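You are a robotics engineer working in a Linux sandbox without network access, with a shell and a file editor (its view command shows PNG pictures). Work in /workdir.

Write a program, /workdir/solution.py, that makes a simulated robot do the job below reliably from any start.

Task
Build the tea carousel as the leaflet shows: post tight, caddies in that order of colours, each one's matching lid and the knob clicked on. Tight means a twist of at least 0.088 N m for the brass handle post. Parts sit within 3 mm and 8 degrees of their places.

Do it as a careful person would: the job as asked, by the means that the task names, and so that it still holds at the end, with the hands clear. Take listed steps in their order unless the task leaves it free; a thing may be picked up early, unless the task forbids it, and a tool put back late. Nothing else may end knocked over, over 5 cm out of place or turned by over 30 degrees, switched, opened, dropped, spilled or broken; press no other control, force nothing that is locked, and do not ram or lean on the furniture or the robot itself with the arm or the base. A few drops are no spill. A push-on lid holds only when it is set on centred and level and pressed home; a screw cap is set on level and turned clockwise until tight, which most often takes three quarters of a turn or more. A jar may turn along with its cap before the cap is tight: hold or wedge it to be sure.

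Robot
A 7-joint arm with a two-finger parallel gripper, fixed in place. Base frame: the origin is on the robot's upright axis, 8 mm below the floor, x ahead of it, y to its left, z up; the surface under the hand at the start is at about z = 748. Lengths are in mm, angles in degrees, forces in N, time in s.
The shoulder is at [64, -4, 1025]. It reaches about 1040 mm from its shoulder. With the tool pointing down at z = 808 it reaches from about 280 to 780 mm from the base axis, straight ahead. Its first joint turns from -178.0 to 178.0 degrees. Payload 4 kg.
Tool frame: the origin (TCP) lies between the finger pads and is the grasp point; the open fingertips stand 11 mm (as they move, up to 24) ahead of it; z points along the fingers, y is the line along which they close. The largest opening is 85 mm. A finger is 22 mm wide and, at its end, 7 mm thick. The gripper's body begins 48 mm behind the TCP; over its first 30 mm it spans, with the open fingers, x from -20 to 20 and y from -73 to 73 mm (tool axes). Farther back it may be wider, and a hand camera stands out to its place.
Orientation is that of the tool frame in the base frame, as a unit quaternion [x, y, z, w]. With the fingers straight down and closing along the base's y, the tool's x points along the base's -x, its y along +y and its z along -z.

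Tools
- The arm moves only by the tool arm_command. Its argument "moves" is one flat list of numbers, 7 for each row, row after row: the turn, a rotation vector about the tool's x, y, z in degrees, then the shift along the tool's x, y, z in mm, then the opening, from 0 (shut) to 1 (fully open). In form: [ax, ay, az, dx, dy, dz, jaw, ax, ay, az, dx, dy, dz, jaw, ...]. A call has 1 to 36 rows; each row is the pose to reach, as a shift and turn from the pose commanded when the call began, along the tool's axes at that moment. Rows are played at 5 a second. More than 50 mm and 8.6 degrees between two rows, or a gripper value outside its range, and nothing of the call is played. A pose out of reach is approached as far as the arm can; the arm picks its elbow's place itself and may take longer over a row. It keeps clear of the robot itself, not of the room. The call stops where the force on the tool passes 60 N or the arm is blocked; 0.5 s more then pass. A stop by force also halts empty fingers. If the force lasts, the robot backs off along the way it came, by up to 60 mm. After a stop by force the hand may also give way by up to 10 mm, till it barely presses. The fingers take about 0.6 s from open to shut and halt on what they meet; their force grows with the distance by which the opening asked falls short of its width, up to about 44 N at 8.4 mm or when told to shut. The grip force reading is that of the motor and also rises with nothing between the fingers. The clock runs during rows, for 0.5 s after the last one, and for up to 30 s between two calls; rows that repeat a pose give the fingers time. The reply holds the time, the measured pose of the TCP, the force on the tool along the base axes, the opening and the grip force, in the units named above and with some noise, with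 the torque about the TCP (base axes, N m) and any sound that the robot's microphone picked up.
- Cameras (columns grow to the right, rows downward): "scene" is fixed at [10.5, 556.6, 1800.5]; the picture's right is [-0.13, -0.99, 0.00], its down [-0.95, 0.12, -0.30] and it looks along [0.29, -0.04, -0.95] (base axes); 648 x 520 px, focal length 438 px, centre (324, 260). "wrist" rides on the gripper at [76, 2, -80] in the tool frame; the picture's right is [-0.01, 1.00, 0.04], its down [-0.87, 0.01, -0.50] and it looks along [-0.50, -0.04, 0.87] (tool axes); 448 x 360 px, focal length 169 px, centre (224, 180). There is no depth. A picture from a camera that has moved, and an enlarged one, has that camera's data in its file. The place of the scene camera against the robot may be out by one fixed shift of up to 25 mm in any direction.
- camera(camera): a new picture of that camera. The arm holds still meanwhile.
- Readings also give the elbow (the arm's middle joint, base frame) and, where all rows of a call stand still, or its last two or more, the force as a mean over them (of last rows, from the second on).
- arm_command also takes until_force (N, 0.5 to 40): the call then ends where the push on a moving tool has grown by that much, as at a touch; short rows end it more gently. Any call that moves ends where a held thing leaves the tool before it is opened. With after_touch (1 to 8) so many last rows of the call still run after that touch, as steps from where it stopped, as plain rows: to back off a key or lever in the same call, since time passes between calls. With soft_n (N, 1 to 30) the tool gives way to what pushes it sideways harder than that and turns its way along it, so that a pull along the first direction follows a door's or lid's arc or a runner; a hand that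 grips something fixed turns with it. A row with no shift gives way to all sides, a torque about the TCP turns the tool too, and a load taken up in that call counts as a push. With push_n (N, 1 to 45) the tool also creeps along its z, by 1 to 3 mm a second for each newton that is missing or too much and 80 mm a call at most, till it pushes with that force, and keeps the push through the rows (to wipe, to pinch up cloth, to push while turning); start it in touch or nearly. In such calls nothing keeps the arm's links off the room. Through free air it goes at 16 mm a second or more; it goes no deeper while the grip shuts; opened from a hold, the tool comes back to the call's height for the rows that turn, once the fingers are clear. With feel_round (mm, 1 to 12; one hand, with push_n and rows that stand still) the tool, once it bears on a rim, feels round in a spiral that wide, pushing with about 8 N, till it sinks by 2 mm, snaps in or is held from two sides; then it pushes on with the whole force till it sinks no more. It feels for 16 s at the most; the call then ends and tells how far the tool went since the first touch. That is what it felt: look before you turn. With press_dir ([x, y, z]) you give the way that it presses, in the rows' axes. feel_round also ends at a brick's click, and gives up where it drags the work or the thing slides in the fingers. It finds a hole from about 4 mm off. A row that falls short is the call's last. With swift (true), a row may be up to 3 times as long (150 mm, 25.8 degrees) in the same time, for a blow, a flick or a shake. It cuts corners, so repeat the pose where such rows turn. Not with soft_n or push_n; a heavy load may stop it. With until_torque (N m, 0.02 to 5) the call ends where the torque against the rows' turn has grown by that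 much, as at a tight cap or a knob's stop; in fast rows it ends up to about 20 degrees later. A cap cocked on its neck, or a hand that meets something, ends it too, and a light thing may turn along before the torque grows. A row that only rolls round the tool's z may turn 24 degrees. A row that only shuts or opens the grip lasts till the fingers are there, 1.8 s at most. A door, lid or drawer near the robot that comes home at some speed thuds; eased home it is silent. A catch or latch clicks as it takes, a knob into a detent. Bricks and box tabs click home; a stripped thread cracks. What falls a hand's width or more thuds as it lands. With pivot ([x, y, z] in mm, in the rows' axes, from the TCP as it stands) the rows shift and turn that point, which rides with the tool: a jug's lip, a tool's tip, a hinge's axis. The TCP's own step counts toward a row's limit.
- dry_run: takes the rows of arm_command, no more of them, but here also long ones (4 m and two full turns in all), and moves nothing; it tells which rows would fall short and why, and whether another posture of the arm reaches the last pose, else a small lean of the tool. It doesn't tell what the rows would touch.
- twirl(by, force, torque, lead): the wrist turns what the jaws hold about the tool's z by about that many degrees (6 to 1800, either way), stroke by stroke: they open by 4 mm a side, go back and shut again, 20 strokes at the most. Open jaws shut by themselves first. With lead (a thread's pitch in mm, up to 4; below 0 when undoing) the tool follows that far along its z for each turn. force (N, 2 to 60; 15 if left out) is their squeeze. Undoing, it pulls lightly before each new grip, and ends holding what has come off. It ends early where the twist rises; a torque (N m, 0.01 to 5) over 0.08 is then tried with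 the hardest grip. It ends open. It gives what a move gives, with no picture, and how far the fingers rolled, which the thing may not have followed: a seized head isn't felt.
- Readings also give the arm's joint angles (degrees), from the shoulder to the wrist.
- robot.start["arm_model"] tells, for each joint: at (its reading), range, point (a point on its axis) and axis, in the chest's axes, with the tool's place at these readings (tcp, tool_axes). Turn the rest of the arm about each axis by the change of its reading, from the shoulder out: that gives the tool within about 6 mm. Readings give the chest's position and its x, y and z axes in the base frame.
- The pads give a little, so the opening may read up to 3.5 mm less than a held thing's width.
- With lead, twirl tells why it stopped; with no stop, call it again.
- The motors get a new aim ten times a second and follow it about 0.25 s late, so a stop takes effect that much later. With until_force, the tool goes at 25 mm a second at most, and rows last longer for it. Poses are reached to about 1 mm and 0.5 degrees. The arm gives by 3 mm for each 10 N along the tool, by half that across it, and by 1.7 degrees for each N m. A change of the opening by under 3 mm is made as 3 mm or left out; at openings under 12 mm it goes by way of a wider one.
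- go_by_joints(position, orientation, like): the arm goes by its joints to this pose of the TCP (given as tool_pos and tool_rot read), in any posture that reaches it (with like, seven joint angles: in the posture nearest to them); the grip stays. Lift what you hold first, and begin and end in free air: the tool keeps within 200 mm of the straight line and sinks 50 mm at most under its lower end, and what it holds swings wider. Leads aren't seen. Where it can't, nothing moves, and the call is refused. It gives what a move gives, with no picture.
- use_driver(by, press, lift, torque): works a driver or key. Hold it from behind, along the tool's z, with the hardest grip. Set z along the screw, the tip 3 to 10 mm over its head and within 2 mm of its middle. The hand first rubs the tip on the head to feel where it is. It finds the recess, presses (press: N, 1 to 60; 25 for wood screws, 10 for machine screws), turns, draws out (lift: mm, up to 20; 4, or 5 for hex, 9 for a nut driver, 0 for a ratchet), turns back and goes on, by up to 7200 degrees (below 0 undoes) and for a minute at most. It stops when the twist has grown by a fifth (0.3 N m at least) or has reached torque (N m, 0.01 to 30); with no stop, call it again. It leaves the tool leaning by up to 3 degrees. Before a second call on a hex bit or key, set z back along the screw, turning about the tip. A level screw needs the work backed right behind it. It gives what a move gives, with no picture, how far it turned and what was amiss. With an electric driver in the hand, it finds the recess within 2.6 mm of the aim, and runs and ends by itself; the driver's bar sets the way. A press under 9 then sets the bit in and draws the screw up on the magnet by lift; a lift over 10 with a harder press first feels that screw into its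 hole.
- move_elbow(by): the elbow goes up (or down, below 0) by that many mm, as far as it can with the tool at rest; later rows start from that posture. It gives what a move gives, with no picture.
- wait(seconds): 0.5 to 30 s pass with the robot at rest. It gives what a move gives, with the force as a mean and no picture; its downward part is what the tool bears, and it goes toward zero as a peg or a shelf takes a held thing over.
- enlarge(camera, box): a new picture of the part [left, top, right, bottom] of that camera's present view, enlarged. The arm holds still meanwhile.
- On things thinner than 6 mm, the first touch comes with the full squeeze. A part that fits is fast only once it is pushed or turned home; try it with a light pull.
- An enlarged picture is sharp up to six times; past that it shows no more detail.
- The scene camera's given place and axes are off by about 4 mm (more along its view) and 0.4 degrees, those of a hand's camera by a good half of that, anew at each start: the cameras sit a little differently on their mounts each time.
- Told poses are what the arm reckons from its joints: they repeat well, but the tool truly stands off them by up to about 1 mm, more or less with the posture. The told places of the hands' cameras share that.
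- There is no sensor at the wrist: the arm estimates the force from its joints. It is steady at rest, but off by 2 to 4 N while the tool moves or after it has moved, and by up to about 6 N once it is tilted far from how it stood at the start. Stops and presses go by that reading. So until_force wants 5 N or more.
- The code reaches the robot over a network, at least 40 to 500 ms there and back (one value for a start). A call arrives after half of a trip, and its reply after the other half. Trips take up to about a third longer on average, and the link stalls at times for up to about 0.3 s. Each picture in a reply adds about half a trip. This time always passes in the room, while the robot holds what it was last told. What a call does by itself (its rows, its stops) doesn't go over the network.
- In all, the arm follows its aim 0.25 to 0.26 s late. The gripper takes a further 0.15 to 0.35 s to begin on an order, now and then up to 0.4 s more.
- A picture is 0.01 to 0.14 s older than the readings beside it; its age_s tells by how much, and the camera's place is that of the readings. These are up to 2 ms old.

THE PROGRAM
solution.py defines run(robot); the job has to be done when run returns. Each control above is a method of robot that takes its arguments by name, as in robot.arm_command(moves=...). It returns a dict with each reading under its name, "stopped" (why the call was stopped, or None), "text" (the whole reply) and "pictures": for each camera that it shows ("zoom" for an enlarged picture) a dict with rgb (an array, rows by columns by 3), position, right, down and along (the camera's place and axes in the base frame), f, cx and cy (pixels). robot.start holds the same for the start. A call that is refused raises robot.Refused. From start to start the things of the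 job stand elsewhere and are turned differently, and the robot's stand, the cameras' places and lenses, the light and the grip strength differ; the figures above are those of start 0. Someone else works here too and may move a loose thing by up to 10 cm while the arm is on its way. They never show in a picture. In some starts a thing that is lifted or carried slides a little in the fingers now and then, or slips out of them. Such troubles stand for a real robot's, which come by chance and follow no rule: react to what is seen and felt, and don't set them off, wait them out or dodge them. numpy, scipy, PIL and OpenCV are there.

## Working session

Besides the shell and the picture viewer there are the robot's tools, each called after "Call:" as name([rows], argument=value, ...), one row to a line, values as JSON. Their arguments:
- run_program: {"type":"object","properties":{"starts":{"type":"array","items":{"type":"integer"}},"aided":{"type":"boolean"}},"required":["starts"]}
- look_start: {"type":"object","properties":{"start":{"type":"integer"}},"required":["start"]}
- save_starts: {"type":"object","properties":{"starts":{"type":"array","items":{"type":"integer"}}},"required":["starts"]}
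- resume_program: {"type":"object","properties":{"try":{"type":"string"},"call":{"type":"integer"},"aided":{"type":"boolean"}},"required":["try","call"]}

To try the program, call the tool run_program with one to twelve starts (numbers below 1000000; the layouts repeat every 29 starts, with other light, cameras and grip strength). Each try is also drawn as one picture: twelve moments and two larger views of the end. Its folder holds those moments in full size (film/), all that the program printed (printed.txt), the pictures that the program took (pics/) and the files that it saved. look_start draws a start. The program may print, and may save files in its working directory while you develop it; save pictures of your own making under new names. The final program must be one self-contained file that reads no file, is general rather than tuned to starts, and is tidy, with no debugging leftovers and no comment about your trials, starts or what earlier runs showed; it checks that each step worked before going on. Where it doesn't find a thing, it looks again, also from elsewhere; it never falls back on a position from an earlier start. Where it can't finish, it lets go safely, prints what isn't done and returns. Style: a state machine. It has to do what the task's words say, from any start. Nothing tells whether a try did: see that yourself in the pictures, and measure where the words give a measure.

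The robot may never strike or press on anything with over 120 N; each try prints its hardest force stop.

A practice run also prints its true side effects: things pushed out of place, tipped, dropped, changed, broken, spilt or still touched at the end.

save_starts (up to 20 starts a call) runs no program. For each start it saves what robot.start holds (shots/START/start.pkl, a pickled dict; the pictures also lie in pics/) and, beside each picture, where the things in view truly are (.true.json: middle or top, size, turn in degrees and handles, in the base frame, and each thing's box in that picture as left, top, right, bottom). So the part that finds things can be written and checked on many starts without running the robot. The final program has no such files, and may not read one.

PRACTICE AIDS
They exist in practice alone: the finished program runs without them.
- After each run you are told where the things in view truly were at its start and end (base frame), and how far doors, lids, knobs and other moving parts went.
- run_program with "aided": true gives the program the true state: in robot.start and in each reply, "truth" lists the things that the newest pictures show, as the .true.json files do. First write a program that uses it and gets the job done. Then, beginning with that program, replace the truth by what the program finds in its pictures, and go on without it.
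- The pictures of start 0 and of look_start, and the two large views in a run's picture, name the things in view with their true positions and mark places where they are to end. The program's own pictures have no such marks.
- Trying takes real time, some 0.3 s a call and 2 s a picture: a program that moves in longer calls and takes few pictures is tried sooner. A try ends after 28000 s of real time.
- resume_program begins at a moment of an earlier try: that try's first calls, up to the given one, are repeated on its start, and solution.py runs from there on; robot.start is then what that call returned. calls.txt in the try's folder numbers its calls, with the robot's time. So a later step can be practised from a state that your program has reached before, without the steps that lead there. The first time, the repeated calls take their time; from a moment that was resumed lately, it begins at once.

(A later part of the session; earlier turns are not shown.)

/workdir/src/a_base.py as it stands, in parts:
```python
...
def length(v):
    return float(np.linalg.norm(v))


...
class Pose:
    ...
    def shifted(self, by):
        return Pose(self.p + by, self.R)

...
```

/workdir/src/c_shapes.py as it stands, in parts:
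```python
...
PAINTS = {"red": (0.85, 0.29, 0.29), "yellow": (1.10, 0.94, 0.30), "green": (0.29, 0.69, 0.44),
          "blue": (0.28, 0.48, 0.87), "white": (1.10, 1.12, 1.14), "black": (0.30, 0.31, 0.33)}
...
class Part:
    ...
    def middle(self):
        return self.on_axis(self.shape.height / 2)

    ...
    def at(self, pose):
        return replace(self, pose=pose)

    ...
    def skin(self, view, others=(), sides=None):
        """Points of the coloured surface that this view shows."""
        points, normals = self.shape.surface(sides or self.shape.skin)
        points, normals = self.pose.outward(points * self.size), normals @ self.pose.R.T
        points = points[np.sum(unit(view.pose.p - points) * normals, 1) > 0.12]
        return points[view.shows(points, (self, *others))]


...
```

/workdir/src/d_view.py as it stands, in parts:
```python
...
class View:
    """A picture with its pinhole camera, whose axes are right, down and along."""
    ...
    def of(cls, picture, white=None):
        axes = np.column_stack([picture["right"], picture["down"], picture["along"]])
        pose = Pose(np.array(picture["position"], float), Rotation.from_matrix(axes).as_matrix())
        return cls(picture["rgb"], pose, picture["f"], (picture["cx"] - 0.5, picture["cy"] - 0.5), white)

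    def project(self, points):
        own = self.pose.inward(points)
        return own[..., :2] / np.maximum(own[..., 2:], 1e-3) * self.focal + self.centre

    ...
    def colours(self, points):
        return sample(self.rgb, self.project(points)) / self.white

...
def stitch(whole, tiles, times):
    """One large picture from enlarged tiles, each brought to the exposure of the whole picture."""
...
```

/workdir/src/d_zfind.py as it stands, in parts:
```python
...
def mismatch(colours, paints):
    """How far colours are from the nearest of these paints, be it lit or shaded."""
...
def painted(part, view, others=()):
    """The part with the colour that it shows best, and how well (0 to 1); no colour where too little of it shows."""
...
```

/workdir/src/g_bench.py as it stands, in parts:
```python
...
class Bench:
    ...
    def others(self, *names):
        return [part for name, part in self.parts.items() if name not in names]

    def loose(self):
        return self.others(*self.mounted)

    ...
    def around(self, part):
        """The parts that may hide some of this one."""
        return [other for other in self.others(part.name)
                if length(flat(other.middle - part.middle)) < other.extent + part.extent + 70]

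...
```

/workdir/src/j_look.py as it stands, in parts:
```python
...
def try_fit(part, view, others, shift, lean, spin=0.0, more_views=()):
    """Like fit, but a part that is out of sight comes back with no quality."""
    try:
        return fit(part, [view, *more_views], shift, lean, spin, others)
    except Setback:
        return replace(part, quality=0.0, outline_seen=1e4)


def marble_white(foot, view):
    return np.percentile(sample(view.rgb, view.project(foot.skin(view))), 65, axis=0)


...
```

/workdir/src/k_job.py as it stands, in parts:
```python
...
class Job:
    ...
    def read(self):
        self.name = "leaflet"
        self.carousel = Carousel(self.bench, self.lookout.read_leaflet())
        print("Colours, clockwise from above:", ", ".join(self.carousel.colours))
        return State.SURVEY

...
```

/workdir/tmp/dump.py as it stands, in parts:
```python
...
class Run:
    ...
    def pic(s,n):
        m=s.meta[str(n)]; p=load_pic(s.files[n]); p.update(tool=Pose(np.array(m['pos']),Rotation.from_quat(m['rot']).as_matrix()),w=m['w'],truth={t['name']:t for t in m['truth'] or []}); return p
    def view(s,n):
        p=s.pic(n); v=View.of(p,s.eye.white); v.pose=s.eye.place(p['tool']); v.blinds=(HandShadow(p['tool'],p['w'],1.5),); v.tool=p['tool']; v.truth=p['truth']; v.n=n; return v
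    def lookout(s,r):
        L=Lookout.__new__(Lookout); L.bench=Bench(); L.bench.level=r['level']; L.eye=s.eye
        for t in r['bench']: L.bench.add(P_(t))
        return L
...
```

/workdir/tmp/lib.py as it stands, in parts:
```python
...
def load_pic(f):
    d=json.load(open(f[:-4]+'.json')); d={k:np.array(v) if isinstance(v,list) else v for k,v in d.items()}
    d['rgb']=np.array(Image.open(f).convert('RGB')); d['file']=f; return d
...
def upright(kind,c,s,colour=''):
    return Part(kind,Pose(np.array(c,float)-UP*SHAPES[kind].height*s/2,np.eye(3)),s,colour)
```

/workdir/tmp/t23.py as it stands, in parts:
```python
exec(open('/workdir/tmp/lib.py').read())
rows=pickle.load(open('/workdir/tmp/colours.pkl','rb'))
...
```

```bash
cd /workdir && cat tmp/lib.py; cat > tmp/sc.py <<'E'
exec(open('/workdir/tmp/dump.py').read())
def scene_of(R,n):
    whole=R.pic(n); tiles=[R.pic(n+1+i) for i in range(9)]
    return View.of(stitch(whole,tiles,3),None)
def scenes(R): return [n for n,f in R.files.items() if f.endswith('_scene.png')]
if __name__=='__main__' and sys.argv[0].endswith('sc.py'):
    R=Run(sys.argv[1]); print(scenes(R)); v=scene_of(R,scenes(R)[int(sys.argv[2])])
    c=v.project(np.array([[float(sys.argv[3]),float(sys.argv[4]),745.]]))[0].astype(int); h=int(sys.argv[5])
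    im=v.rgb[max(0,c[1]-h):c[1]+h,max(0,c[0]-h):c[0]+h]; 
    im=(np.clip(im,0,255)).astype(np.uint8) if im.max()>2 else (im*255).astype(np.uint8)
    k=max(1,450//h); cv2.imwrite('/workdir/tmp/a.png',cv2.resize(im,None,fx=k,fy=k)[...,::-1])
E
export OMP_NUM_THREADS=1; python3 tmp/sc.py 026_start69 0 450 350 420
```

```text
import glob,json,os,sys,pickle
for f in sorted(glob.glob('/workdir/src/*.py')): exec(compile(open(f).read(),f,'exec'))
from PIL import Image
def load_pic(f):
    d=json.load(open(f[:-4]+'.json')); d={k:np.array(v) if isinstance(v,list) else v for k,v in d.items()}
    d['rgb']=np.array(Image.open(f).convert('RGB')); d['file']=f; return d
def load_run(d):
    d=f'/workdir/runs/{d}' if os.path.isdir(f'/workdir/runs/{d}') else sorted(glob.glob(f'/workdir/runs/{d}*'))[0]
    meta=json.load(open(d+'/meta.json')); fs=[f for f in sorted(glob.glob(d+'/pics/*.png'),key=lambda f:int(os.path.basename(f).split('_')[0])) if not os.path.basename(f).startswith('000')]
    out=[]
    for (n,m),f in zip(meta.items(),fs[-len(meta):]):
        p=load_pic(f); p.update(n=int(n),cam=m['cam'],tool=Pose(np.array(m['pos']),Rotation.from_quat(m['rot']).as_matrix()),w=m['w'],truth={t['name']:t for t in m['truth'] or []}); out.append(p)
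    return out
def montage(ims,cols,out):
    w=max(i.shape[1] for i in ims);h=max(i.shape[0] for i in ims)
    m=np.zeros((h*((len(ims)+cols-1)//cols),w*cols,3),np.uint8)
    for k,i in enumerate(ims): m[(k//cols)*h:(k//cols)*h+i.shape[0],(k%cols)*w:(k%cols)*w+i.shape[1]]=i if i.ndim==3 else i[...,None]
    Image.fromarray(m).save('/workdir/tmp/'+out)
def draw(view,parts,others=(),k=2,crop=None,names=False,spacing=1.5):
    im=cv2.resize(np.clip(view.rgb,0,255).astype('u1'),None,fx=k,fy=k,interpolation=cv2.INTER_CUBIC if k>=1 else cv2.INTER_AREA)
    for p in parts:
        pts,_=p.outline(view,[o for o in others if o is not p],max(spacing,3*view.pixel_size(p.middle)/k))
        for u in (view.project(pts)+.5)*k-.5:
            x,y=np.round(u).astype(int); im[y:y+1+(k>=2),x:x+1+(k>=2)]=(255,0,255) if p.colour!='red' else (0,255,255)
        if names:
            u=(view.project(p.middle)*k).astype(int); cv2.putText(im,f'{p.name} {p.quality:.2f}',(int(u[0])-40,int(u[1])),0,.4,(0,255,0))
    return im
def upright(kind,c,s,colour=''):
    return Part(kind,Pose(np.array(c,float)-UP*SHAPES[kind].height*s/2,np.eye(3)),s,colour)
[3, 79, 91, 526]
```

View /workdir/tmp/a.png

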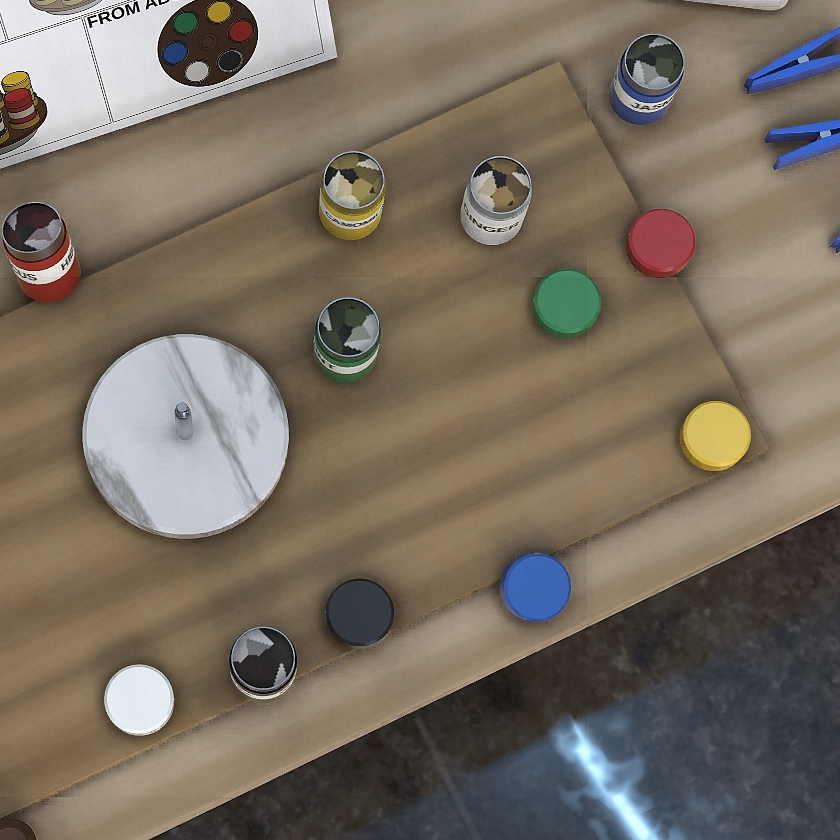

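```bash
cd /workdir && grep -n "PAINTS\|LIGHTS\|MATERIALS" -A1 src/c_shapes.py | head -30; sed -n '/^class View/,/^class HandShadow/p' src/d_view.py | head -90; cat src/g_bench.py | sed -n 1,110p
```

```text
80:# Colours of faces turned up, as shares of the marble's white; LIGHTS is what other faces keep of them.
81:PAINTS = {"red": (0.85, 0.29, 0.29), "yellow": (1.10, 0.94, 0.30), "green": (0.29, 0.69, 0.44),
82-          "blue": (0.28, 0.48, 0.87), "white": (1.10, 1.12, 1.14), "black": (0.30, 0.31, 0.33)}
83:SIDE_PAINTS = {"red": (0.78, 0.29, 0.24), "yellow": (0.98, 0.78, 0.24), "green": (0.35, 0.53, 0.33),
84-               "blue": (0.33, 0.42, 0.68), "white": (1.00, 1.00, 0.96), "black": (0.29, 0.26, 0.20)}
85:MATERIALS = {"foot": (1.0, 1.0, 1.0), "bearing": (0.60, 0.73, 0.84), "turntable": (0.39, 0.30, 0.25),
86-             "post": (0.62, 0.53, 0.16), "knob": (0.39, 0.30, 0.25)}
87:LIGHTS = np.array([(1.15, 1.15, 1.15), (0.95, 0.95, 0.95), (0.75, 0.75, 0.75), (0.82, 0.77, 0.72), (0.65, 0.57, 0.50),
88-                   (0.55, 0.53, 0.50)])
class View:
    """A picture with its pinhole camera, whose axes are right, down and along."""

    def __init__(self, rgb, pose, focal, centre, white=None):
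        self.rgb, self.pose, self.focal, self.centre = np.asarray(rgb, np.float32), pose, focal, np.array(centre)
        self.blinds = ()
        pixels = self.rgb[::4, ::4].reshape(-1, 3)
        palest = pixels[pixels.min(1) >= np.percentile(pixels.min(1), 92)]
        self.white = np.median(palest, 0) if white is None else white
        self.span = np.array(self.rgb.shape[1::-1])
        log = np.log(cv2.GaussianBlur(self.rgb, (0, 0), 0.7) + 25.0)
        self.tones = cv2.transform(log, np.array([[0.35, 0.45, 0.2], [1.0, -1.0, 0.0], [0.35, 0.35, -0.7]]))
        smooth = cv2.blur(self.tones, (1, 5))[::4]
        rise = np.linalg.norm(smooth[:, 2:] - smooth[:, :-2], axis=2) / 2
        self.grain = max(0.003, 2.8 * float(np.percentile(rise[rise > 0] if rise.any() else rise, 25)))

    @classmethod
    def of(cls, picture, white=None):
        axes = np.column_stack([picture["right"], picture["down"], picture["along"]])
        pose = Pose(np.array(picture["position"], float), Rotation.from_matrix(axes).as_matrix())
        return cls(picture["rgb"], pose, picture["f"], (picture["cx"] - 0.5, picture["cy"] - 0.5), white)

    def project(self, points):
        own = self.pose.inward(points)
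        return own[..., :2] / np.maximum(own[..., 2:], 1e-3) * self.focal + self.centre

    def covers(self, points, border=3):
        pixels = self.project(points)
        return np.all((pixels > border) & (pixels < self.span - 1 - border), -1)

    def shows(self, points, things):
        """Which points are in the picture and not behind these things."""
        seen = self.covers(points)
        for thing in (*things, *self.blinds):
            seen[seen] = ~thing.hides(points[seen], self.pose.p)
        return seen

    def rays(self, pixels):
        level = (np.asarray(pixels, float) - self.centre) / self.focal
        return np.concatenate([level, np.ones_like(level[..., :1])], -1) @ self.pose.R.T

    def ground(self, pixels, z):
        rays = self.rays(pixels)
        return self.pose.p + rays * (z - self.pose.p[2]) / np.minimum(rays[..., 2:], -1e-3)

    def box_round(self, points):
        """The box to enlarge so that it shows these points, six times at the most."""
        pixels = np.clip(self.project(points), 0, self.span)
        low, high = pixels.min(0), pixels.max(0)
        half = self.span / 2 * np.clip(np.max((high - low) / self.span), 1 / 6, 1)
        middle = np.clip((low + high) / 2, half, self.span - half)
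        return [float(v) for v in (*(middle - half), *(middle + half))]

    def pixel_size(self, point):
        return float(self.pose.inward(point)[2] / self.focal)

    def colours(self, points):
        return sample(self.rgb, self.project(points)) / self.white

    def normals(self, points, tangents):
        along = unit(self.project(points + 0.1 * tangents) - self.project(points))
        return np.column_stack([-along[:, 1], along[:, 0]])

    def edges_near(self, pixels, normals, reach, most=8):
        """For each pixel, the offsets along its normal of the clearest edges that run its way, and their weights."""
        offsets = np.arange(-reach - 2, reach + 3.0)
        along = np.column_stack([normals[:, 1], -normals[:, 0]])
        lines = pixels[:, None] + offsets[:, None] * normals[:, None]
        strips = np.array([sample(self.tones, lines + along[:, None] * t) for t in (-2.4, -1.2, 0, 1.2, 2.4)])
        mean = strips.mean(0)
        rise = np.linalg.norm(mean[:, 2:] - mean[:, :-2], axis=2) / 2
        askew = np.linalg.norm(strips[4] - strips[0], axis=2)[:, 2:-2] / 4.8
        left, mid, right = rise[:, :-2], rise[:, 1:-1], rise[:, 2:]
        weight = np.clip((mid - self.grain) / (mid + self.grain), 0, 1) * (mid > left) * (mid >= right)
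        weight *= np.clip(1.6 - 2.0 * askew / (mid + 1e-6), 0, 1)
        place = offsets[2:-2] + 0.5 * (left - right) / np.minimum(left - 2 * mid + right, -1e-9) * (weight > 0)
        best = np.argsort(-weight, 1)[:, :most]
        return np.take_along_axis(place, best, 1), np.take_along_axis(weight, best, 1)


class Trace:
    """A part's expected edges in a view, with the picture's edges near them."""

    def __init__(self, part, view, others, reach, pivot):
        self.view = view
        self.pixel = view.pixel_size(part.middle)
        self.spacing = max(part.extent / 22, 3 * self.pixel)
        self.points, tangents = part.outline(view, others, self.spacing)
        if len(self.points) < 12:
            raise Setback(f"the {part.name} is out of sight")

# ---------------------------------------------------------------- what is known of the bench

TOLD_LEVEL = 748.0
BOARD_THICKNESS = 9.0


@lru_cache(maxsize=None)
def hand_points(opening):
    """Points spread over the hand's outside, in the tool frame."""
    clouds = []
    for low, high in hand_boxes(opening):
        step = np.clip(np.max(high - low) / 8, 4.5, 12.0)
        points = np.array(list(product(*[np.linspace(a, b, int((b - a) / step) + 2) for a, b in zip(low, high)])))
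        points = points[np.any(np.isclose(points, low) | np.isclose(points, high), 1)]
        if high[2] - low[2] > 150:  # the wrist is round
            points[:, :2] *= np.minimum(1, high[0] / (np.hypot(*points[:, :2].T) + 1e-6))[:, None]
        clouds.append(points)
    return np.vstack(clouds)


class Bench:
    """Where things are, as last seen, and how much room they leave."""

    NEAR = 30.0

    def __init__(self):
        self.level = TOLD_LEVEL  # of the board on which the foot stands; measured before anything is touched
        self.parts = {}
        self.mounted = ["foot"]
        self.leaflet = None
        self.clutter = None
        self.board = np.zeros((0, 3))  # places known to lie on the board
        self.blocked = []  # places where something unseen was felt

    def add(self, part):
        self.parts[part.name] = part

    def others(self, *names):
        return [part for name, part in self.parts.items() if name not in names]

    def loose(self):
        return self.others(*self.mounted)

    def clashes(self, part):
        """Whether the part cannot be there, for the others that are."""
        fixed = [other for other in self.others() if other.name in self.mounted]
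        return (any(overlap(part, other) for other in self.loose())
                or any(other.distance(part.hull()).min() < -3.5 for other in fixed))

    def missing(self, kind):
        """The colours, with their paints, in which no part of this kind is known."""
        return {colour: paint for colour, paint in paints_of(kind).items()
                if f"{colour} {kind}".strip() not in self.parts}

    def admit(self, new):
        """Notes a part that was found, and shares out the colours anew: each occurs once in each kind."""
        if not self.missing(new.kind) or self.clashes(new):
            return
        old = [part for part in self.loose() if part.kind == new.kind and part.shade]
        paints, colours = paints_of(new.kind), [part.colour for part in old] + list(self.missing(new.kind))
        costs = np.array([[mismatch(part.shade, [paints[colour]]) - mismatch(part.shade, paints.values())
                           for colour in colours] for part in (*old, new)])
        chosen = linear_sum_assignment(costs)
        if costs[chosen].max() < 1.5:
            for part in old:
                del self.parts[part.name]
            for part, index in zip((*old, new), chosen[1]):
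                self.add(replace(part, colour=colours[index]))
            self.note_board(new)

    def around(self, part):
        """The parts that may hide some of this one."""
        return [other for other in self.others(part.name)
                if length(flat(other.middle - part.middle)) < other.extent + part.extent + 70]

    def note_board(self, part):
        if part.tilt < 4 and abs(part.pose.p[2] - self.level) < 0.4 * BOARD_THICKNESS:
            reach = {"foot": 0.9, "turntable": 0.6}.get(part.kind, 0.0) * part.radius
            self.board = np.vstack([self.board, part.pose.p + compass(np.arange(8) * 45.0) * reach])

    def inside_board(self, points):
        """How far these points lie within the stretch that is known to be the board; below 0 outside it."""
        outline = cv2.convexHull(np.float32(self.board[:, :2]))
        return np.array([cv2.pointPolygonTest(outline, (x, y), True) for x, y, _ in points])

    def gaps(self, points, but=()):
        """The least distance of these points from each thing that is near them."""
        gaps = [self.leaflet.distance(points).min() - 2.0] if self.leaflet else []
        for part in self.others(*but):
            offsets = points - part.middle
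            near = points[np.einsum("ij,ij->i", offsets, offsets) < (part.extent + self.NEAR) ** 2]
            if len(near):
                gaps.append(part.distance(near).min())
        return np.array([gap for gap in gaps if gap < self.NEAR] + [self.NEAR])

    def crowding(self, tool, opening, but=()):
        """0 where the hand has much room to come down to this pose, infinite where it would touch something."""
        points = tool.outward(hand_points(round(opening)))
        low = points[points[:, 2] < self.level + 190]
        gaps = self.gaps(np.vstack([points, low[::2] + UP * 12, low[1::2] + UP * 30]), but)
        if gaps.min() < 1.0:
            return np.inf
        if self.clutter and len(low):
            gaps = np.append(gaps, np.clip(self.clutter.distance(low).min(), 2.5, self.NEAR))
        return float(np.sum(6 / gaps - 6 / self.NEAR))

    def out_from_under(self, part):
        """The level shift after which the turntable no longer hangs over the part."""
        table = self.parts["turntable"] if "turntable" in self.mounted else None
```

```bash
cd /workdir && cat > tmp/y1.py <<'E'
exec(open('/workdir/tmp/sc.py').read())
R=Run('026_start69'); v=scene_of(R,3)
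foot=[P_(t) for t in R.dump[0]['bench'] if t[0]=='foot'][0]
seen=max((try_fit(foot.at(foot.pose.shifted([x,y,0])),v,(),(8,8,20),.3) for x,y in product((-15,0,15),repeat=2)),key=evidence)
seen=try_fit(seen,v,(),(3,3,12),.3); v.white=marble_white(seen,v); v.pose=v.pose.shifted(foot.pose.p-seen.pose.p)
print('white',v.white,'eye white',R.eye.white)
for c,p in dict(yellow=(476,179),red=(597,237),green=(543,290),blue=(354,273),white=(227,505),black=(311,380)).items():
    l=upright('lid',(*p,747),foot.size)
    l=try_fit(l,v,(),3,1); q,m=painted(l,v); print(c,q.colour,np.round(q.shade,2),round(m,2),{k:round(float(mismatch(q.shade,[PAINTS[k]])),1) for k in PAINTS},l.quality)
r=[r for r in R.dump if r['n']==76][0]; L=R.lookout(r); print(list(L.bench.parts))
for p in L.bench.others():
    if p.kind=='lid': print(p.name,p.middle.round(),p.tilt)
E
export OMP_NUM_THREADS=1; python3 tmp/y1.py
```

```text
white [195.46553 199.89514 207.71385] eye white [178.63657 178.62915 185.5385 ]
yellow yellow [1.11 0.96 0.48] 0.33 {'red': 5.5, 'yellow': 2.3, 'green': 6.3, 'blue': 8.7, 'white': 3.4, 'black': 5.4} 0.6842014353097385
red red [0.8  0.34 0.36] 0.58 {'red': 1.4, 'yellow': 5.6, 'green': 8.4, 'blue': 8.6, 'white': 4.2, 'black': 5.0} 0.7058282279733159
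green green [0.35 0.66 0.47] 0.68 {'red': 9.5, 'yellow': 7.6, 'green': 1.1, 'blue': 4.2, 'white': 3.6, 'black': 3.5} 0.6072730092394264
blue blue [0.32 0.51 0.87] 0.78 {'red': 10.6, 'yellow': 11.0, 'green': 4.8, 'blue': 0.7, 'white': 4.9, 'black': 4.4} 0.3303588508603888
white white [1.17 1.18 1.16] 0.97 {'red': 7.0, 'yellow': 6.7, 'green': 5.1, 'blue': 5.7, 'white': 0.3, 'black': 3.4} 0.5938815750045885
black black [0.27 0.29 0.32] 0.92 {'red': 6.8, 'yellow': 7.3, 'green': 3.7, 'blue': 3.1, 'white': 2.2, 'black': 0.3} 0.7506019871395845
['foot', 'turntable', 'green caddy', 'white caddy', 'blue caddy', 'black caddy', 'yellow caddy', 'black lid', 'white lid', 'blue lid', 'green lid', 'red lid', 'bearing', 'knob', 'post']
black lid [312. 380. 747.] 0.750379655759283
white lid [228. 505. 747.] 0.6504914617626057
blue lid [354. 273. 745.] 15.314165289469017
green lid [542. 288. 746.] 0.5187031021408481
red lid [596. 236. 746.] 0.5510130519464544
```

Call:
save_starts(starts=[290,291,292,293,294,295,296,297,298,299,300,301,302,303,305,319,320,321,322,323])

```text
shots/290: start.pkl, pics/000_scene.true.json, pics/000_wrist.true.json
shots/291: start.pkl, pics/000_scene.true.json, pics/000_wrist.true.json
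shots/292: start.pkl, pics/000_scene.true.json, pics/000_wrist.true.json
shots/293: start.pkl, pics/000_scene.true.json, pics/000_wrist.true.json
shots/294: start.pkl, pics/000_scene.true.json, pics/000_wrist.true.json
shots/295: start.pkl, pics/000_scene.true.json, pics/000_wrist.true.json
shots/296: start.pkl, pics/000_scene.true.json, pics/000_wrist.true.json
shots/297: start.pkl, pics/000_scene.true.json, pics/000_wrist.true.json
shots/298: start.pkl, pics/000_scene.true.json, pics/000_wrist.true.json
shots/299: start.pkl, pics/000_scene.true.json, pics/000_wrist.true.json
shots/300: start.pkl, pics/000_scene.true.json, pics/000_wrist.true.json
shots/301: start.pkl, pics/000_scene.true.json, pics/000_wrist.true.json
shots/302: start.pkl, pics/000_scene.true.json, pics/000_wrist.true.json
shots/303: start.pkl, pics/000_scene.true.json, pics/000_wrist.true.json
shots/305: start.pkl, pics/000_scene.true.json, pics/000_wrist.true.json
shots/319: start.pkl, pics/000_scene.true.json, pics/000_wrist.true.json
shots/320: start.pkl, pics/000_scene.true.json, pics/000_wrist.true.json
shots/321: start.pkl, pics/000_scene.true.json, pics/000_wrist.true.json
shots/322: start.pkl, pics/000_scene.true.json, pics/000_wrist.true.json
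shots/323: start.pkl, pics/000_scene.true.json, pics/000_wrist.true.json
```

Call:
save_starts(starts=[324,325,326,327,328,329,330,331,332,334,348,349,350,351,352,353,354,355,356,357])

```text
shots/324: start.pkl, pics/000_scene.true.json, pics/000_wrist.true.json
shots/325: start.pkl, pics/000_scene.true.json, pics/000_wrist.true.json
shots/326: start.pkl, pics/000_scene.true.json, pics/000_wrist.true.json
shots/327: start.pkl, pics/000_scene.true.json, pics/000_wrist.true.json
shots/328: start.pkl, pics/000_scene.true.json, pics/000_wrist.true.json
shots/329: start.pkl, pics/000_scene.true.json, pics/000_wrist.true.json
shots/330: start.pkl, pics/000_scene.true.json, pics/000_wrist.true.json
shots/331: start.pkl, pics/000_scene.true.json, pics/000_wrist.true.json
shots/332: start.pkl, pics/000_scene.true.json, pics/000_wrist.true.json
shots/334: start.pkl, pics/000_scene.true.json, pics/000_wrist.true.json
shots/348: start.pkl, pics/000_scene.true.json, pics/000_wrist.true.json
shots/349: start.pkl, pics/000_scene.true.json, pics/000_wrist.true.json
shots/350: start.pkl, pics/000_scene.true.json, pics/000_wrist.true.json
shots/351: start.pkl, pics/000_scene.true.json, pics/000_wrist.true.json
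shots/352: start.pkl, pics/000_scene.true.json, pics/000_wrist.true.json
shots/353: start.pkl, pics/000_scene.true.json, pics/000_wrist.true.json
shots/354: start.pkl, pics/000_scene.true.json, pics/000_wrist.true.json
shots/355: start.pkl, pics/000_scene.true.json, pics/000_wrist.true.json
shots/356: start.pkl, pics/000_scene.true.json, pics/000_wrist.true.json
shots/357: start.pkl, pics/000_scene.true.json, pics/000_wrist.true.json
```

Call:
save_starts(starts=[358,359,360,361,363,377,378,379,380,381,382,383,384,385,386,387,388,389,390,392])

```text
shots/358: start.pkl, pics/000_scene.true.json, pics/000_wrist.true.json
shots/359: start.pkl, pics/000_scene.true.json, pics/000_wrist.true.json
shots/360: start.pkl, pics/000_scene.true.json, pics/000_wrist.true.json
shots/361: start.pkl, pics/000_scene.true.json, pics/000_wrist.true.json
shots/363: start.pkl, pics/000_scene.true.json, pics/000_wrist.true.json
shots/377: start.pkl, pics/000_scene.true.json, pics/000_wrist.true.json
shots/378: start.pkl, pics/000_scene.true.json, pics/000_wrist.true.json
shots/379: start.pkl, pics/000_scene.true.json, pics/000_wrist.true.json
shots/380: start.pkl, pics/000_scene.true.json, pics/000_wrist.true.json
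shots/381: start.pkl, pics/000_scene.true.json, pics/000_wrist.true.json
shots/382: start.pkl, pics/000_scene.true.json, pics/000_wrist.true.json
shots/383: start.pkl, pics/000_scene.true.json, pics/000_wrist.true.json
shots/384: start.pkl, pics/000_scene.true.json, pics/000_wrist.true.json
shots/385: start.pkl, pics/000_scene.true.json, pics/000_wrist.true.json
shots/386: start.pkl, pics/000_scene.true.json, pics/000_wrist.true.json
shots/387: start.pkl, pics/000_scene.true.json, pics/000_wrist.true.json
shots/388: start.pkl, pics/000_scene.true.json, pics/000_wrist.true.json
shots/389: start.pkl, pics/000_scene.true.json, pics/000_wrist.true.json
shots/390: start.pkl, pics/000_scene.true.json, pics/000_wrist.true.json
shots/392: start.pkl, pics/000_scene.true.json, pics/000_wrist.true.json
```

```bash
cd /workdir; head -c 700 shots/290/pics/000_wrist.true.json; echo; cat > tmp/sat.py <<'E'
exec(open('/workdir/tmp/lib.py').read())
np.set_printoptions(linewidth=200,suppress=True,precision=2)
rows=[]
for d in sorted(glob.glob('/workdir/shots/*'),key=lambda d:int(d.split('/')[-1])):
  for cam in ('scene','wrist'):
    p=load_pic(f'{d}/pics/000_{cam}.png'); v=View.of(p); T=json.load(open(f'{d}/pics/000_{cam}.true.json'))
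    T=T['things'] if isinstance(T,dict) else T
    def patch(t,f):
        l,tp,r,b=t['box']; cx,cy,w,h=(l+r)/2,(tp+b)/2,(r-l)*f,(b-tp)*f
        if l<1 or tp<1 or r>v.span[0]-1 or b>v.span[1]-1: return None
        return v.rgb[int(cy-h):int(cy+h)+1,int(cx-w):int(cx+w)+1].reshape(-1,3)
    foot=[t for t in T if 'foot' in t['name']]
    if not foot or patch(foot[0],.2) is None: continue
    white=np.percentile(patch(foot[0],.2),65,axis=0)
    for t in T:
        if t['name'].endswith('lid'):
            q=patch(t,.12)
            if q is not None and q.std(0).max()<14: rows.append((d.split('/')[-1],cam,t['name'].split()[0],np.median(q,0)/white,white))
pickle.dump(rows,open('/workdir/tmp/sat.pkl','wb'))
for cam in ('scene','wrist'):
  for c in PAINTS:
    r=[x for x in rows if x[1]==cam and x[2]==c]
    if not r: continue
    m=np.array([float(mismatch(x[3],[PAINTS[c]])) for x in r]); o=np.argsort(-m)
    print(cam,c,len(r),np.percentile(m,[50,80,90]),[(r[i][0],r[i][3].round(2).tolist(),round(m[i],1)) for i in o[:3]].__repr__().replace('np.float64','')[:0])
    for i in o[:4]: print('     ',r[i][0],r[i][3],r[i][4],round(m[i],1))
E
export OMP_NUM_THREADS=1; python3 tmp/sat.py
```

```text
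{"time_s": 0.0, "things": [{"name": "marble carousel foot", "centre": [368.0, 583.0, 797.0], "size": [132.0, 132.0, 81.0], "yaw": -176.0, "tilt": 0, "foot_top_z": [757.0, 838.0], "box": [323, 56, 389, 124]}, {"name": "steel bearing", "centre": [19.0, 633.0, 761.0], "size": [49.0, 49.0, 8.0], "yaw": 129.0, "tilt": 0, "foot_top_z": [757.0, 764.0]}, {"name": "wooden turntable", "centre": [153.0, 723.0, 778.0], "size": [173.0, 173.0, 41.0], "yaw": 165.0, "tilt": 0, "foot_top_z": [757.0, 798.0], "box": [426, 0, 448, 22]}, {"name": "red tea caddy", "centre": [671.0, 335.0, 776.0], "size": [41.0, 41.0, 57.0], "yaw": -25.0, "tilt": 0, "foot_top_z": [748.0, 805.0], "box": [232, 191, 247, 212]}, {"namTraceback (most recent call last):
  File "/workdir/tmp/sat.py", line 17, in <module>
    q=patch(t,.12)
  File "/workdir/tmp/sat.py", line 9, in patch
    l,tp,r,b=t['box']; cx,cy,w,h=(l+r)/2,(tp+b)/2,(r-l)*f,(b-tp)*f
             ~^^^^^^^
KeyError: 'box'
```

```bash
cd /workdir && sed -i "s/T=T\['things'\] if isinstance(T,dict) else T/T=[t for t in T['things'] if 'box' in t]/" tmp/sat.py; export OMP_NUM_THREADS=1; python3 tmp/sat.py
```

```text
scene red 70 [0.95 1.41 1.67] 
      357 [0.8  0.41 0.51] [166.  180.6 177. ] 3.1
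      328 [0.91 0.42 0.52] [207. 203. 217.] 2.5
      320 [0.87 0.39 0.44] [167. 177. 177.] 1.9
      1 [0.92 0.37 0.46] [156. 160. 155.] 1.8
scene yellow 70 [0.61 1.3  1.6 ] 
      379 [1.12 0.95 0.5 ] [163. 159. 156.] 2.6
      389 [1.18 1.02 0.49] [153. 151. 146.] 2.2
      321 [1.24 1.02 0.5 ] [172. 176. 172.] 2.1
      357 [1.09 0.91 0.44] [166.  180.6 177. ] 2.0
scene green 73 [0.6  0.91 1.07] 
      319 [0.41 0.69 0.5 ] [182. 185. 176.] 1.7
      357 [0.38 0.68 0.5 ] [166.  180.6 177. ] 1.5
      325 [0.38 0.71 0.52] [157. 156. 153.] 1.3
      0 [0.38 0.76 0.61] [172. 182. 189.] 1.3
scene blue 72 [0.41 0.72 0.78] 
      8 [0.36 0.52 0.93] [160. 164. 163.] 1.1
      380 [0.33 0.5  0.87] [165. 167. 164.] 0.9
      11 [0.22 0.48 0.83] [171. 164. 179.] 0.9
      0 [0.34 0.5  0.94] [172. 182. 189.] 0.8
scene white 73 [0.25 0.31 0.34] 
      356 [1.27 1.2  1.15] [148. 154. 157.] 0.7
      299 [1.2  1.16 1.1 ] [212. 219. 232.] 0.7
      328 [1.23 1.26 1.18] [207. 203. 217.] 0.5
      352 [1.05 1.01 1.04] [224. 253. 240.] 0.4
wrist red 49 [0.77 1.16 1.49] 
      9 [1.03 0.4  0.52] [204. 204. 198.] 1.9
      363 [0.8  0.35 0.38] [214.75 207.   212.  ] 1.6
      354 [0.81 0.37 0.29] [238. 221. 202.] 1.6
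      297 [0.95 0.41 0.44] [212. 204. 191.] 1.6
wrist yellow 57 [0.55 1.42 2.01] 
      385 [1.01 0.92 0.47] [236. 237. 237.] 2.6
      322 [1.01 1.02 0.44] [253. 241. 226.] 2.2
      323 [1.13 0.95 0.46] [185. 188. 179.] 2.1
      302 [1.12 0.93 0.46] [196. 180. 171.] 2.1
wrist green 58 [0.56 0.8  0.91] 
      380 [0.36 0.68 0.5 ] [196.   215.75 217.  ] 1.2
      328 [0.39 0.76 0.5 ] [230. 232. 238.] 1.1
      15 [0.36 0.69 0.49] [225. 216. 220.] 1.1
      357 [0.34 0.67 0.44] [189. 196. 194.] 1.0
wrist blue 57 [0.39 0.66 0.78] 
      320 [0.35 0.53 0.89] [237. 252. 255.] 1.1
      380 [0.36 0.53 0.92] [196.   215.75 217.  ] 1.0
      9 [0.23 0.52 0.94] [204. 204. 198.] 1.0
      15 [0.34 0.5  0.84] [225. 216. 220.] 1.0
wrist white 48 [0.24 0.31 0.36] 
      320 [1.08 1.01 1.  ] [237. 252. 255.] 0.5
      352 [1.06 1.04 1.02] [232. 236. 247.] 0.4
      385 [0.98 0.97 0.96] [236. 237. 237.] 0.4
      294 [1.42 1.44 1.42] [140.6 140.  141. ] 0.4
```

```bash
cd /workdir && cat > tmp/sat2.py <<'E'
exec(open('/workdir/tmp/lib.py').read())
from scipy.optimize import minimize
np.set_printoptions(linewidth=200,suppress=True,precision=2)
rows=pickle.load(open('/workdir/tmp/sat.pkl','rb'))
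for c in ('red','yellow','green','blue','white'):
    X=np.array([x[3] for x in rows if x[2]==c])
    f=lambda p:(mismatch(X,[p])**4).mean()+100*(max(p)-max(PAINTS[c]))**2
    p=minimize(f,PAINTS[c],method='Nelder-Mead').x
    print(c,PAINTS[c],p,np.percentile(mismatch(X,[PAINTS[c]]),[10,50,90,97,100]),np.percentile(mismatch(X,[p]),[10,50,90,97,100]))
E
export OMP_NUM_THREADS=1; python3 tmp/sat2.py; python3 tmp/dump.py 026_start69 3 59 61 63 70 72 39
```

```text
red (0.85, 0.29, 0.29) [0.86 0.37 0.39] [0.35 0.88 1.58 1.86 3.1 ] [0.28 0.59 1.   1.11 1.58]
yellow (1.1, 0.94, 0.3) [1.1  0.99 0.4 ] [0.24 0.61 1.91 2.16 2.59] [0.29 0.55 0.95 1.23 1.65]
green (0.29, 0.69, 0.44) [0.34 0.69 0.48] [0.24 0.58 1.   1.21 1.74] [0.24 0.38 0.58 0.75 1.05]
blue (0.28, 0.48, 0.87) [0.31 0.51 0.87] [0.21 0.41 0.79 0.98 1.07] [0.19 0.38 0.69 0.78 0.97]
white (1.1, 1.12, 1.14) [1.13 1.14 1.14] [0.14 0.25 0.35 0.42 0.71] [0.07 0.18 0.29 0.48 0.57]
```

View /workdir/tmp/a.png

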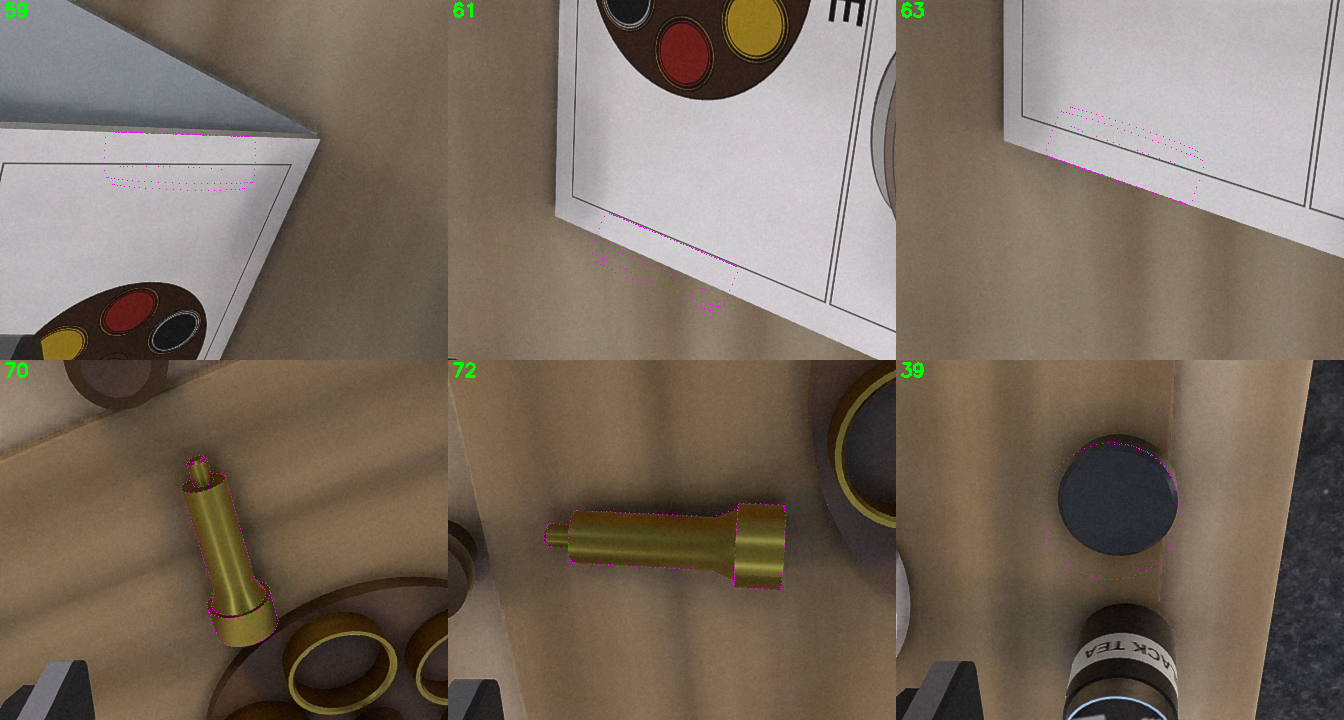

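```bash
cd /workdir && cat src/f_leaflet.py; cat > tmp/y2.py <<'E'
exec(open('/workdir/tmp/sc.py').read())
def prepared(name):
    R=Run(name); v=scene_of(R,scenes(R)[0])
    foot=[P_(t) for t in R.dump[0]['bench'] if t[0]=='foot'][0]
    seen=max((try_fit(foot.at(foot.pose.shifted([x,y,0])),v,(),(8,8,20),.3) for x,y in product((-15,0,15),repeat=2)),key=evidence)
    seen=try_fit(seen,v,(),(3,3,12),.3); v.white=marble_white(seen,v); v.pose=v.pose.shifted(foot.pose.p-seen.pose.p)
    r=[r for r in R.dump if r['what']=='refit'][0]; L=R.lookout(r); return R,v,foot,L
if __name__=='__main__' and sys.argv[0].endswith('y2.py'):
  out={}
  for name in sys.argv[2:]:
    try: R,v,foot,L=prepared(name)
    except Exception as e: print(name,'skip',e); continue
    rows=[]
    for p in L.bench.loose():
        l=try_fit(p,v,L.bench.around(p),3,1)
        if l.quality>.3: rows.append(('scene',p.name,p.tilt,v.colours(l.skin(v,L.bench.around(p)))))
    for r in R.dump:
        if r['what']=='id' and r['res']:
            q=P_(r['res']); m=[p for p in L.bench.loose() if p.kind==q.kind and length(p.middle-q.middle)<5]
            if m: w=R.view(r['n']); rows.append(('wrist',m[0].name,q.tilt,w.colours(q.skin(w,L.bench.around(m[0])))))
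    out[name]=rows
  pickle.dump(out,open(sys.argv[1],'wb'))
E
export OMP_NUM_THREADS=1; cd runs; A=$(ls -d 016_* 021_start1* 021_start30); B=$(ls -d 026_* 021_start3[2-9] 021_start4*); cd ..; (python3 tmp/y2.py tmp/colA.pkl $A & python3 tmp/y2.py tmp/colB.pkl $B; wait)
```

```text
# ---------------------------------------------------------------- the leaflet and other things on the bench

INKS = {"red": (0.64, 0.18, 0.18), "yellow": (0.85, 0.68, 0.17), "green": (0.20, 0.46, 0.27),
        "blue": (0.18, 0.31, 0.58), "white": (0.86, 0.85, 0.81), "black": (0.17, 0.17, 0.18),
        "wood": (0.29, 0.19, 0.15)}
DOT_CIRCLE = 23.5


@dataclass
class Leaflet:
    """The sheet on its stand. Its frame: x along the lower edge to the reader's right, y up the sheet."""
    pose: Pose
    width: float
    name = "leaflet"

    @property
    def height(self):
        return 0.72 * self.width

    def hull(self):
        return self.pose.outward([(x, y, 0) for x in (0, self.width) for y in (0, self.height)])

    def distance(self, points):
        own = self.pose.inward(points)
        outside = np.maximum([0, -20, -150] - own, own - [self.width, self.height, 0])
        return np.linalg.norm(np.maximum(outside, 0), axis=-1) + np.minimum(outside.max(-1), 0)

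    @classmethod
    def find(cls, view, middle, bearing):
        """Looks beyond middle, a place on the bench top, for the sheet's lower edge, and then for its slope."""
        def is_paper(points):
            colours = view.colours(points)
            return (colours.min(-1) > 0.6) & (colours.min(-1) > 0.82 * colours.max(-1))

        places = grid(middle, 560, 1.5)
        paper = cv2.morphologyEx(np.uint8(is_paper(places) & view.covers(places)), cv2.MORPH_CLOSE, np.ones((5, 5)))
        rims = [c[:, 0] for c in cv2.findContours(paper, cv2.RETR_EXTERNAL, cv2.CHAIN_APPROX_NONE)[0]
                if cv2.contourArea(c) > 12000]
        if not rims:
            return None
        rim = places[tuple(np.vstack(rims).T[::-1])]
        rim = rim[view.covers(rim, 12)] - middle
        lines = []
        for away in compass(bearing + np.arange(-75, 75, 0.5)):
            facing = rim[~is_paper(middle + rim - 5 * away) & (np.linalg.norm(rim, axis=1) < 400)]
            votes = np.convolve(np.histogram(facing @ away, np.arange(70, 380))[0], np.ones(3), "same")
            lines.append((votes.max(), 70.5 + votes.argmax(), away))
        votes, offset, away = max(lines, key=lambda line: line[0])
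        right = np.cross(away, UP)
        along = np.arange(-500.0, 500.0)
        strip = middle + away * (offset + 4) + along[:, None] * right
        unbroken = ndimage.binary_closing(ndimage.binary_opening(is_paper(strip), np.ones(9)), np.ones(70))
        runs, _ = ndimage.label(unbroken)
        if votes < 80 or not runs.any():
            return None
        start, end = along[runs == np.bincount(runs)[1:].argmax() + 1][[0, -1]]

        def sloped(angle):
            rising = turn(right * angle) @ away
            axes = np.column_stack([right, rising, np.cross(right, rising)])
            return cls(Pose(middle + away * offset + right * start, axes), end - start)

        def side_contrast(sheet):
            sides = [(4, 1), (-4, -1), (sheet.width - 4, 1), (sheet.width + 4, -1)]
            return sum(sign * is_paper(sheet.pose.outward([(x, y, 0) for y in range(10, 220, 3)])).sum()
                       for x, sign in sides)

        slopes = np.arange(40.0, 90.0)
        contrast = ndimage.gaussian_filter1d([float(side_contrast(sloped(angle))) for angle in slopes], 2.0)
        return sloped(slopes[contrast.argmax()])

    def read(self, view):
        """The six colours of the view from above, clockwise from the first one to be set; None where unclear."""
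        x, y = np.meshgrid(np.arange(0.0, self.width), np.arange(0.0, self.height))
        points = self.pose.outward(np.dstack([x, y, np.zeros_like(x)]))
        colours, covered = view.colours(points), view.covers(points)
        if covered.sum() < 5000:
            return None
        colours /= np.percentile(colours[covered], 70, axis=0)
        inks = np.dstack([likeness(colours, [ink]) * covered for ink in INKS.values()]) ** 0.5
        inks = cv2.blur(inks * (inks == inks.max(2, keepdims=True)), (9, 9))
        offsets = np.round(DOT_CIRCLE * compass(120.0 - 60.0 * np.arange(6))[:, :2]).astype(int)
        dots = np.array([np.roll(inks[..., :6], -offset, (1, 0)) for offset in offsets])
        merit = dots.max(0).sum(2) + dots.max(3).sum(0) + 3 * inks[..., 6]
        row, column = np.unravel_index(merit.argmax(), merit.shape)
        matches = dots[:, row, column]
        places, paints = linear_sum_assignment(-matches)
        if np.sort(matches[places, paints])[1] < 0.3:
            return None
        return [list(INKS)[paint] for paint in paints]


class Clutter:
    """Whatever else stands out from the wood in a view: taken as blocks, the larger the taller."""
    name = "clutter"
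    STEP = 2.0

    def __init__(self, view, middle, explained):
        places = grid(middle, 620, self.STEP)
        self.corner = places[0, 0]
        hue, saturation, value = cv2.split(cv2.cvtColor(np.float32(view.colours(places)), cv2.COLOR_RGB2HSV))
        pale, dyed = (saturation < 0.14) & (value > 0.5), (saturation > 0.35) & (hue > 90) & (hue < 330) & (value > 0.2)
        known = ndimage.binary_dilation(silhouettes(view, explained, places), iterations=3)
        mask = ndimage.binary_opening((pale | dyed) & view.covers(places) & ~known, np.ones((2, 2)))
        blobs, _ = ndimage.label(ndimage.binary_fill_holes(ndimage.binary_closing(mask, iterations=2)))
        areas = np.bincount(blobs.ravel()) * self.STEP ** 2
        areas[0] = 0
        self.layers = [(ndimage.distance_transform_edt(areas[blobs] < least).astype(np.float32) * self.STEP, top)
                       for least, top in ((150, 25.0), (3000, 55.0)) if areas.max() >= least]

    def distance(self, points):
        own = points - self.corner
        gaps = [np.hypot(sample(plan, own[..., :2] / self.STEP), np.maximum(own[..., 2] - top, 0))
                for plan, top in self.layers]
        return reduce(np.minimum, gaps, np.full(own.shape[:-1], 500.0))

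016_start10 skip list index out of range
016_start15 skip list index out of range
```

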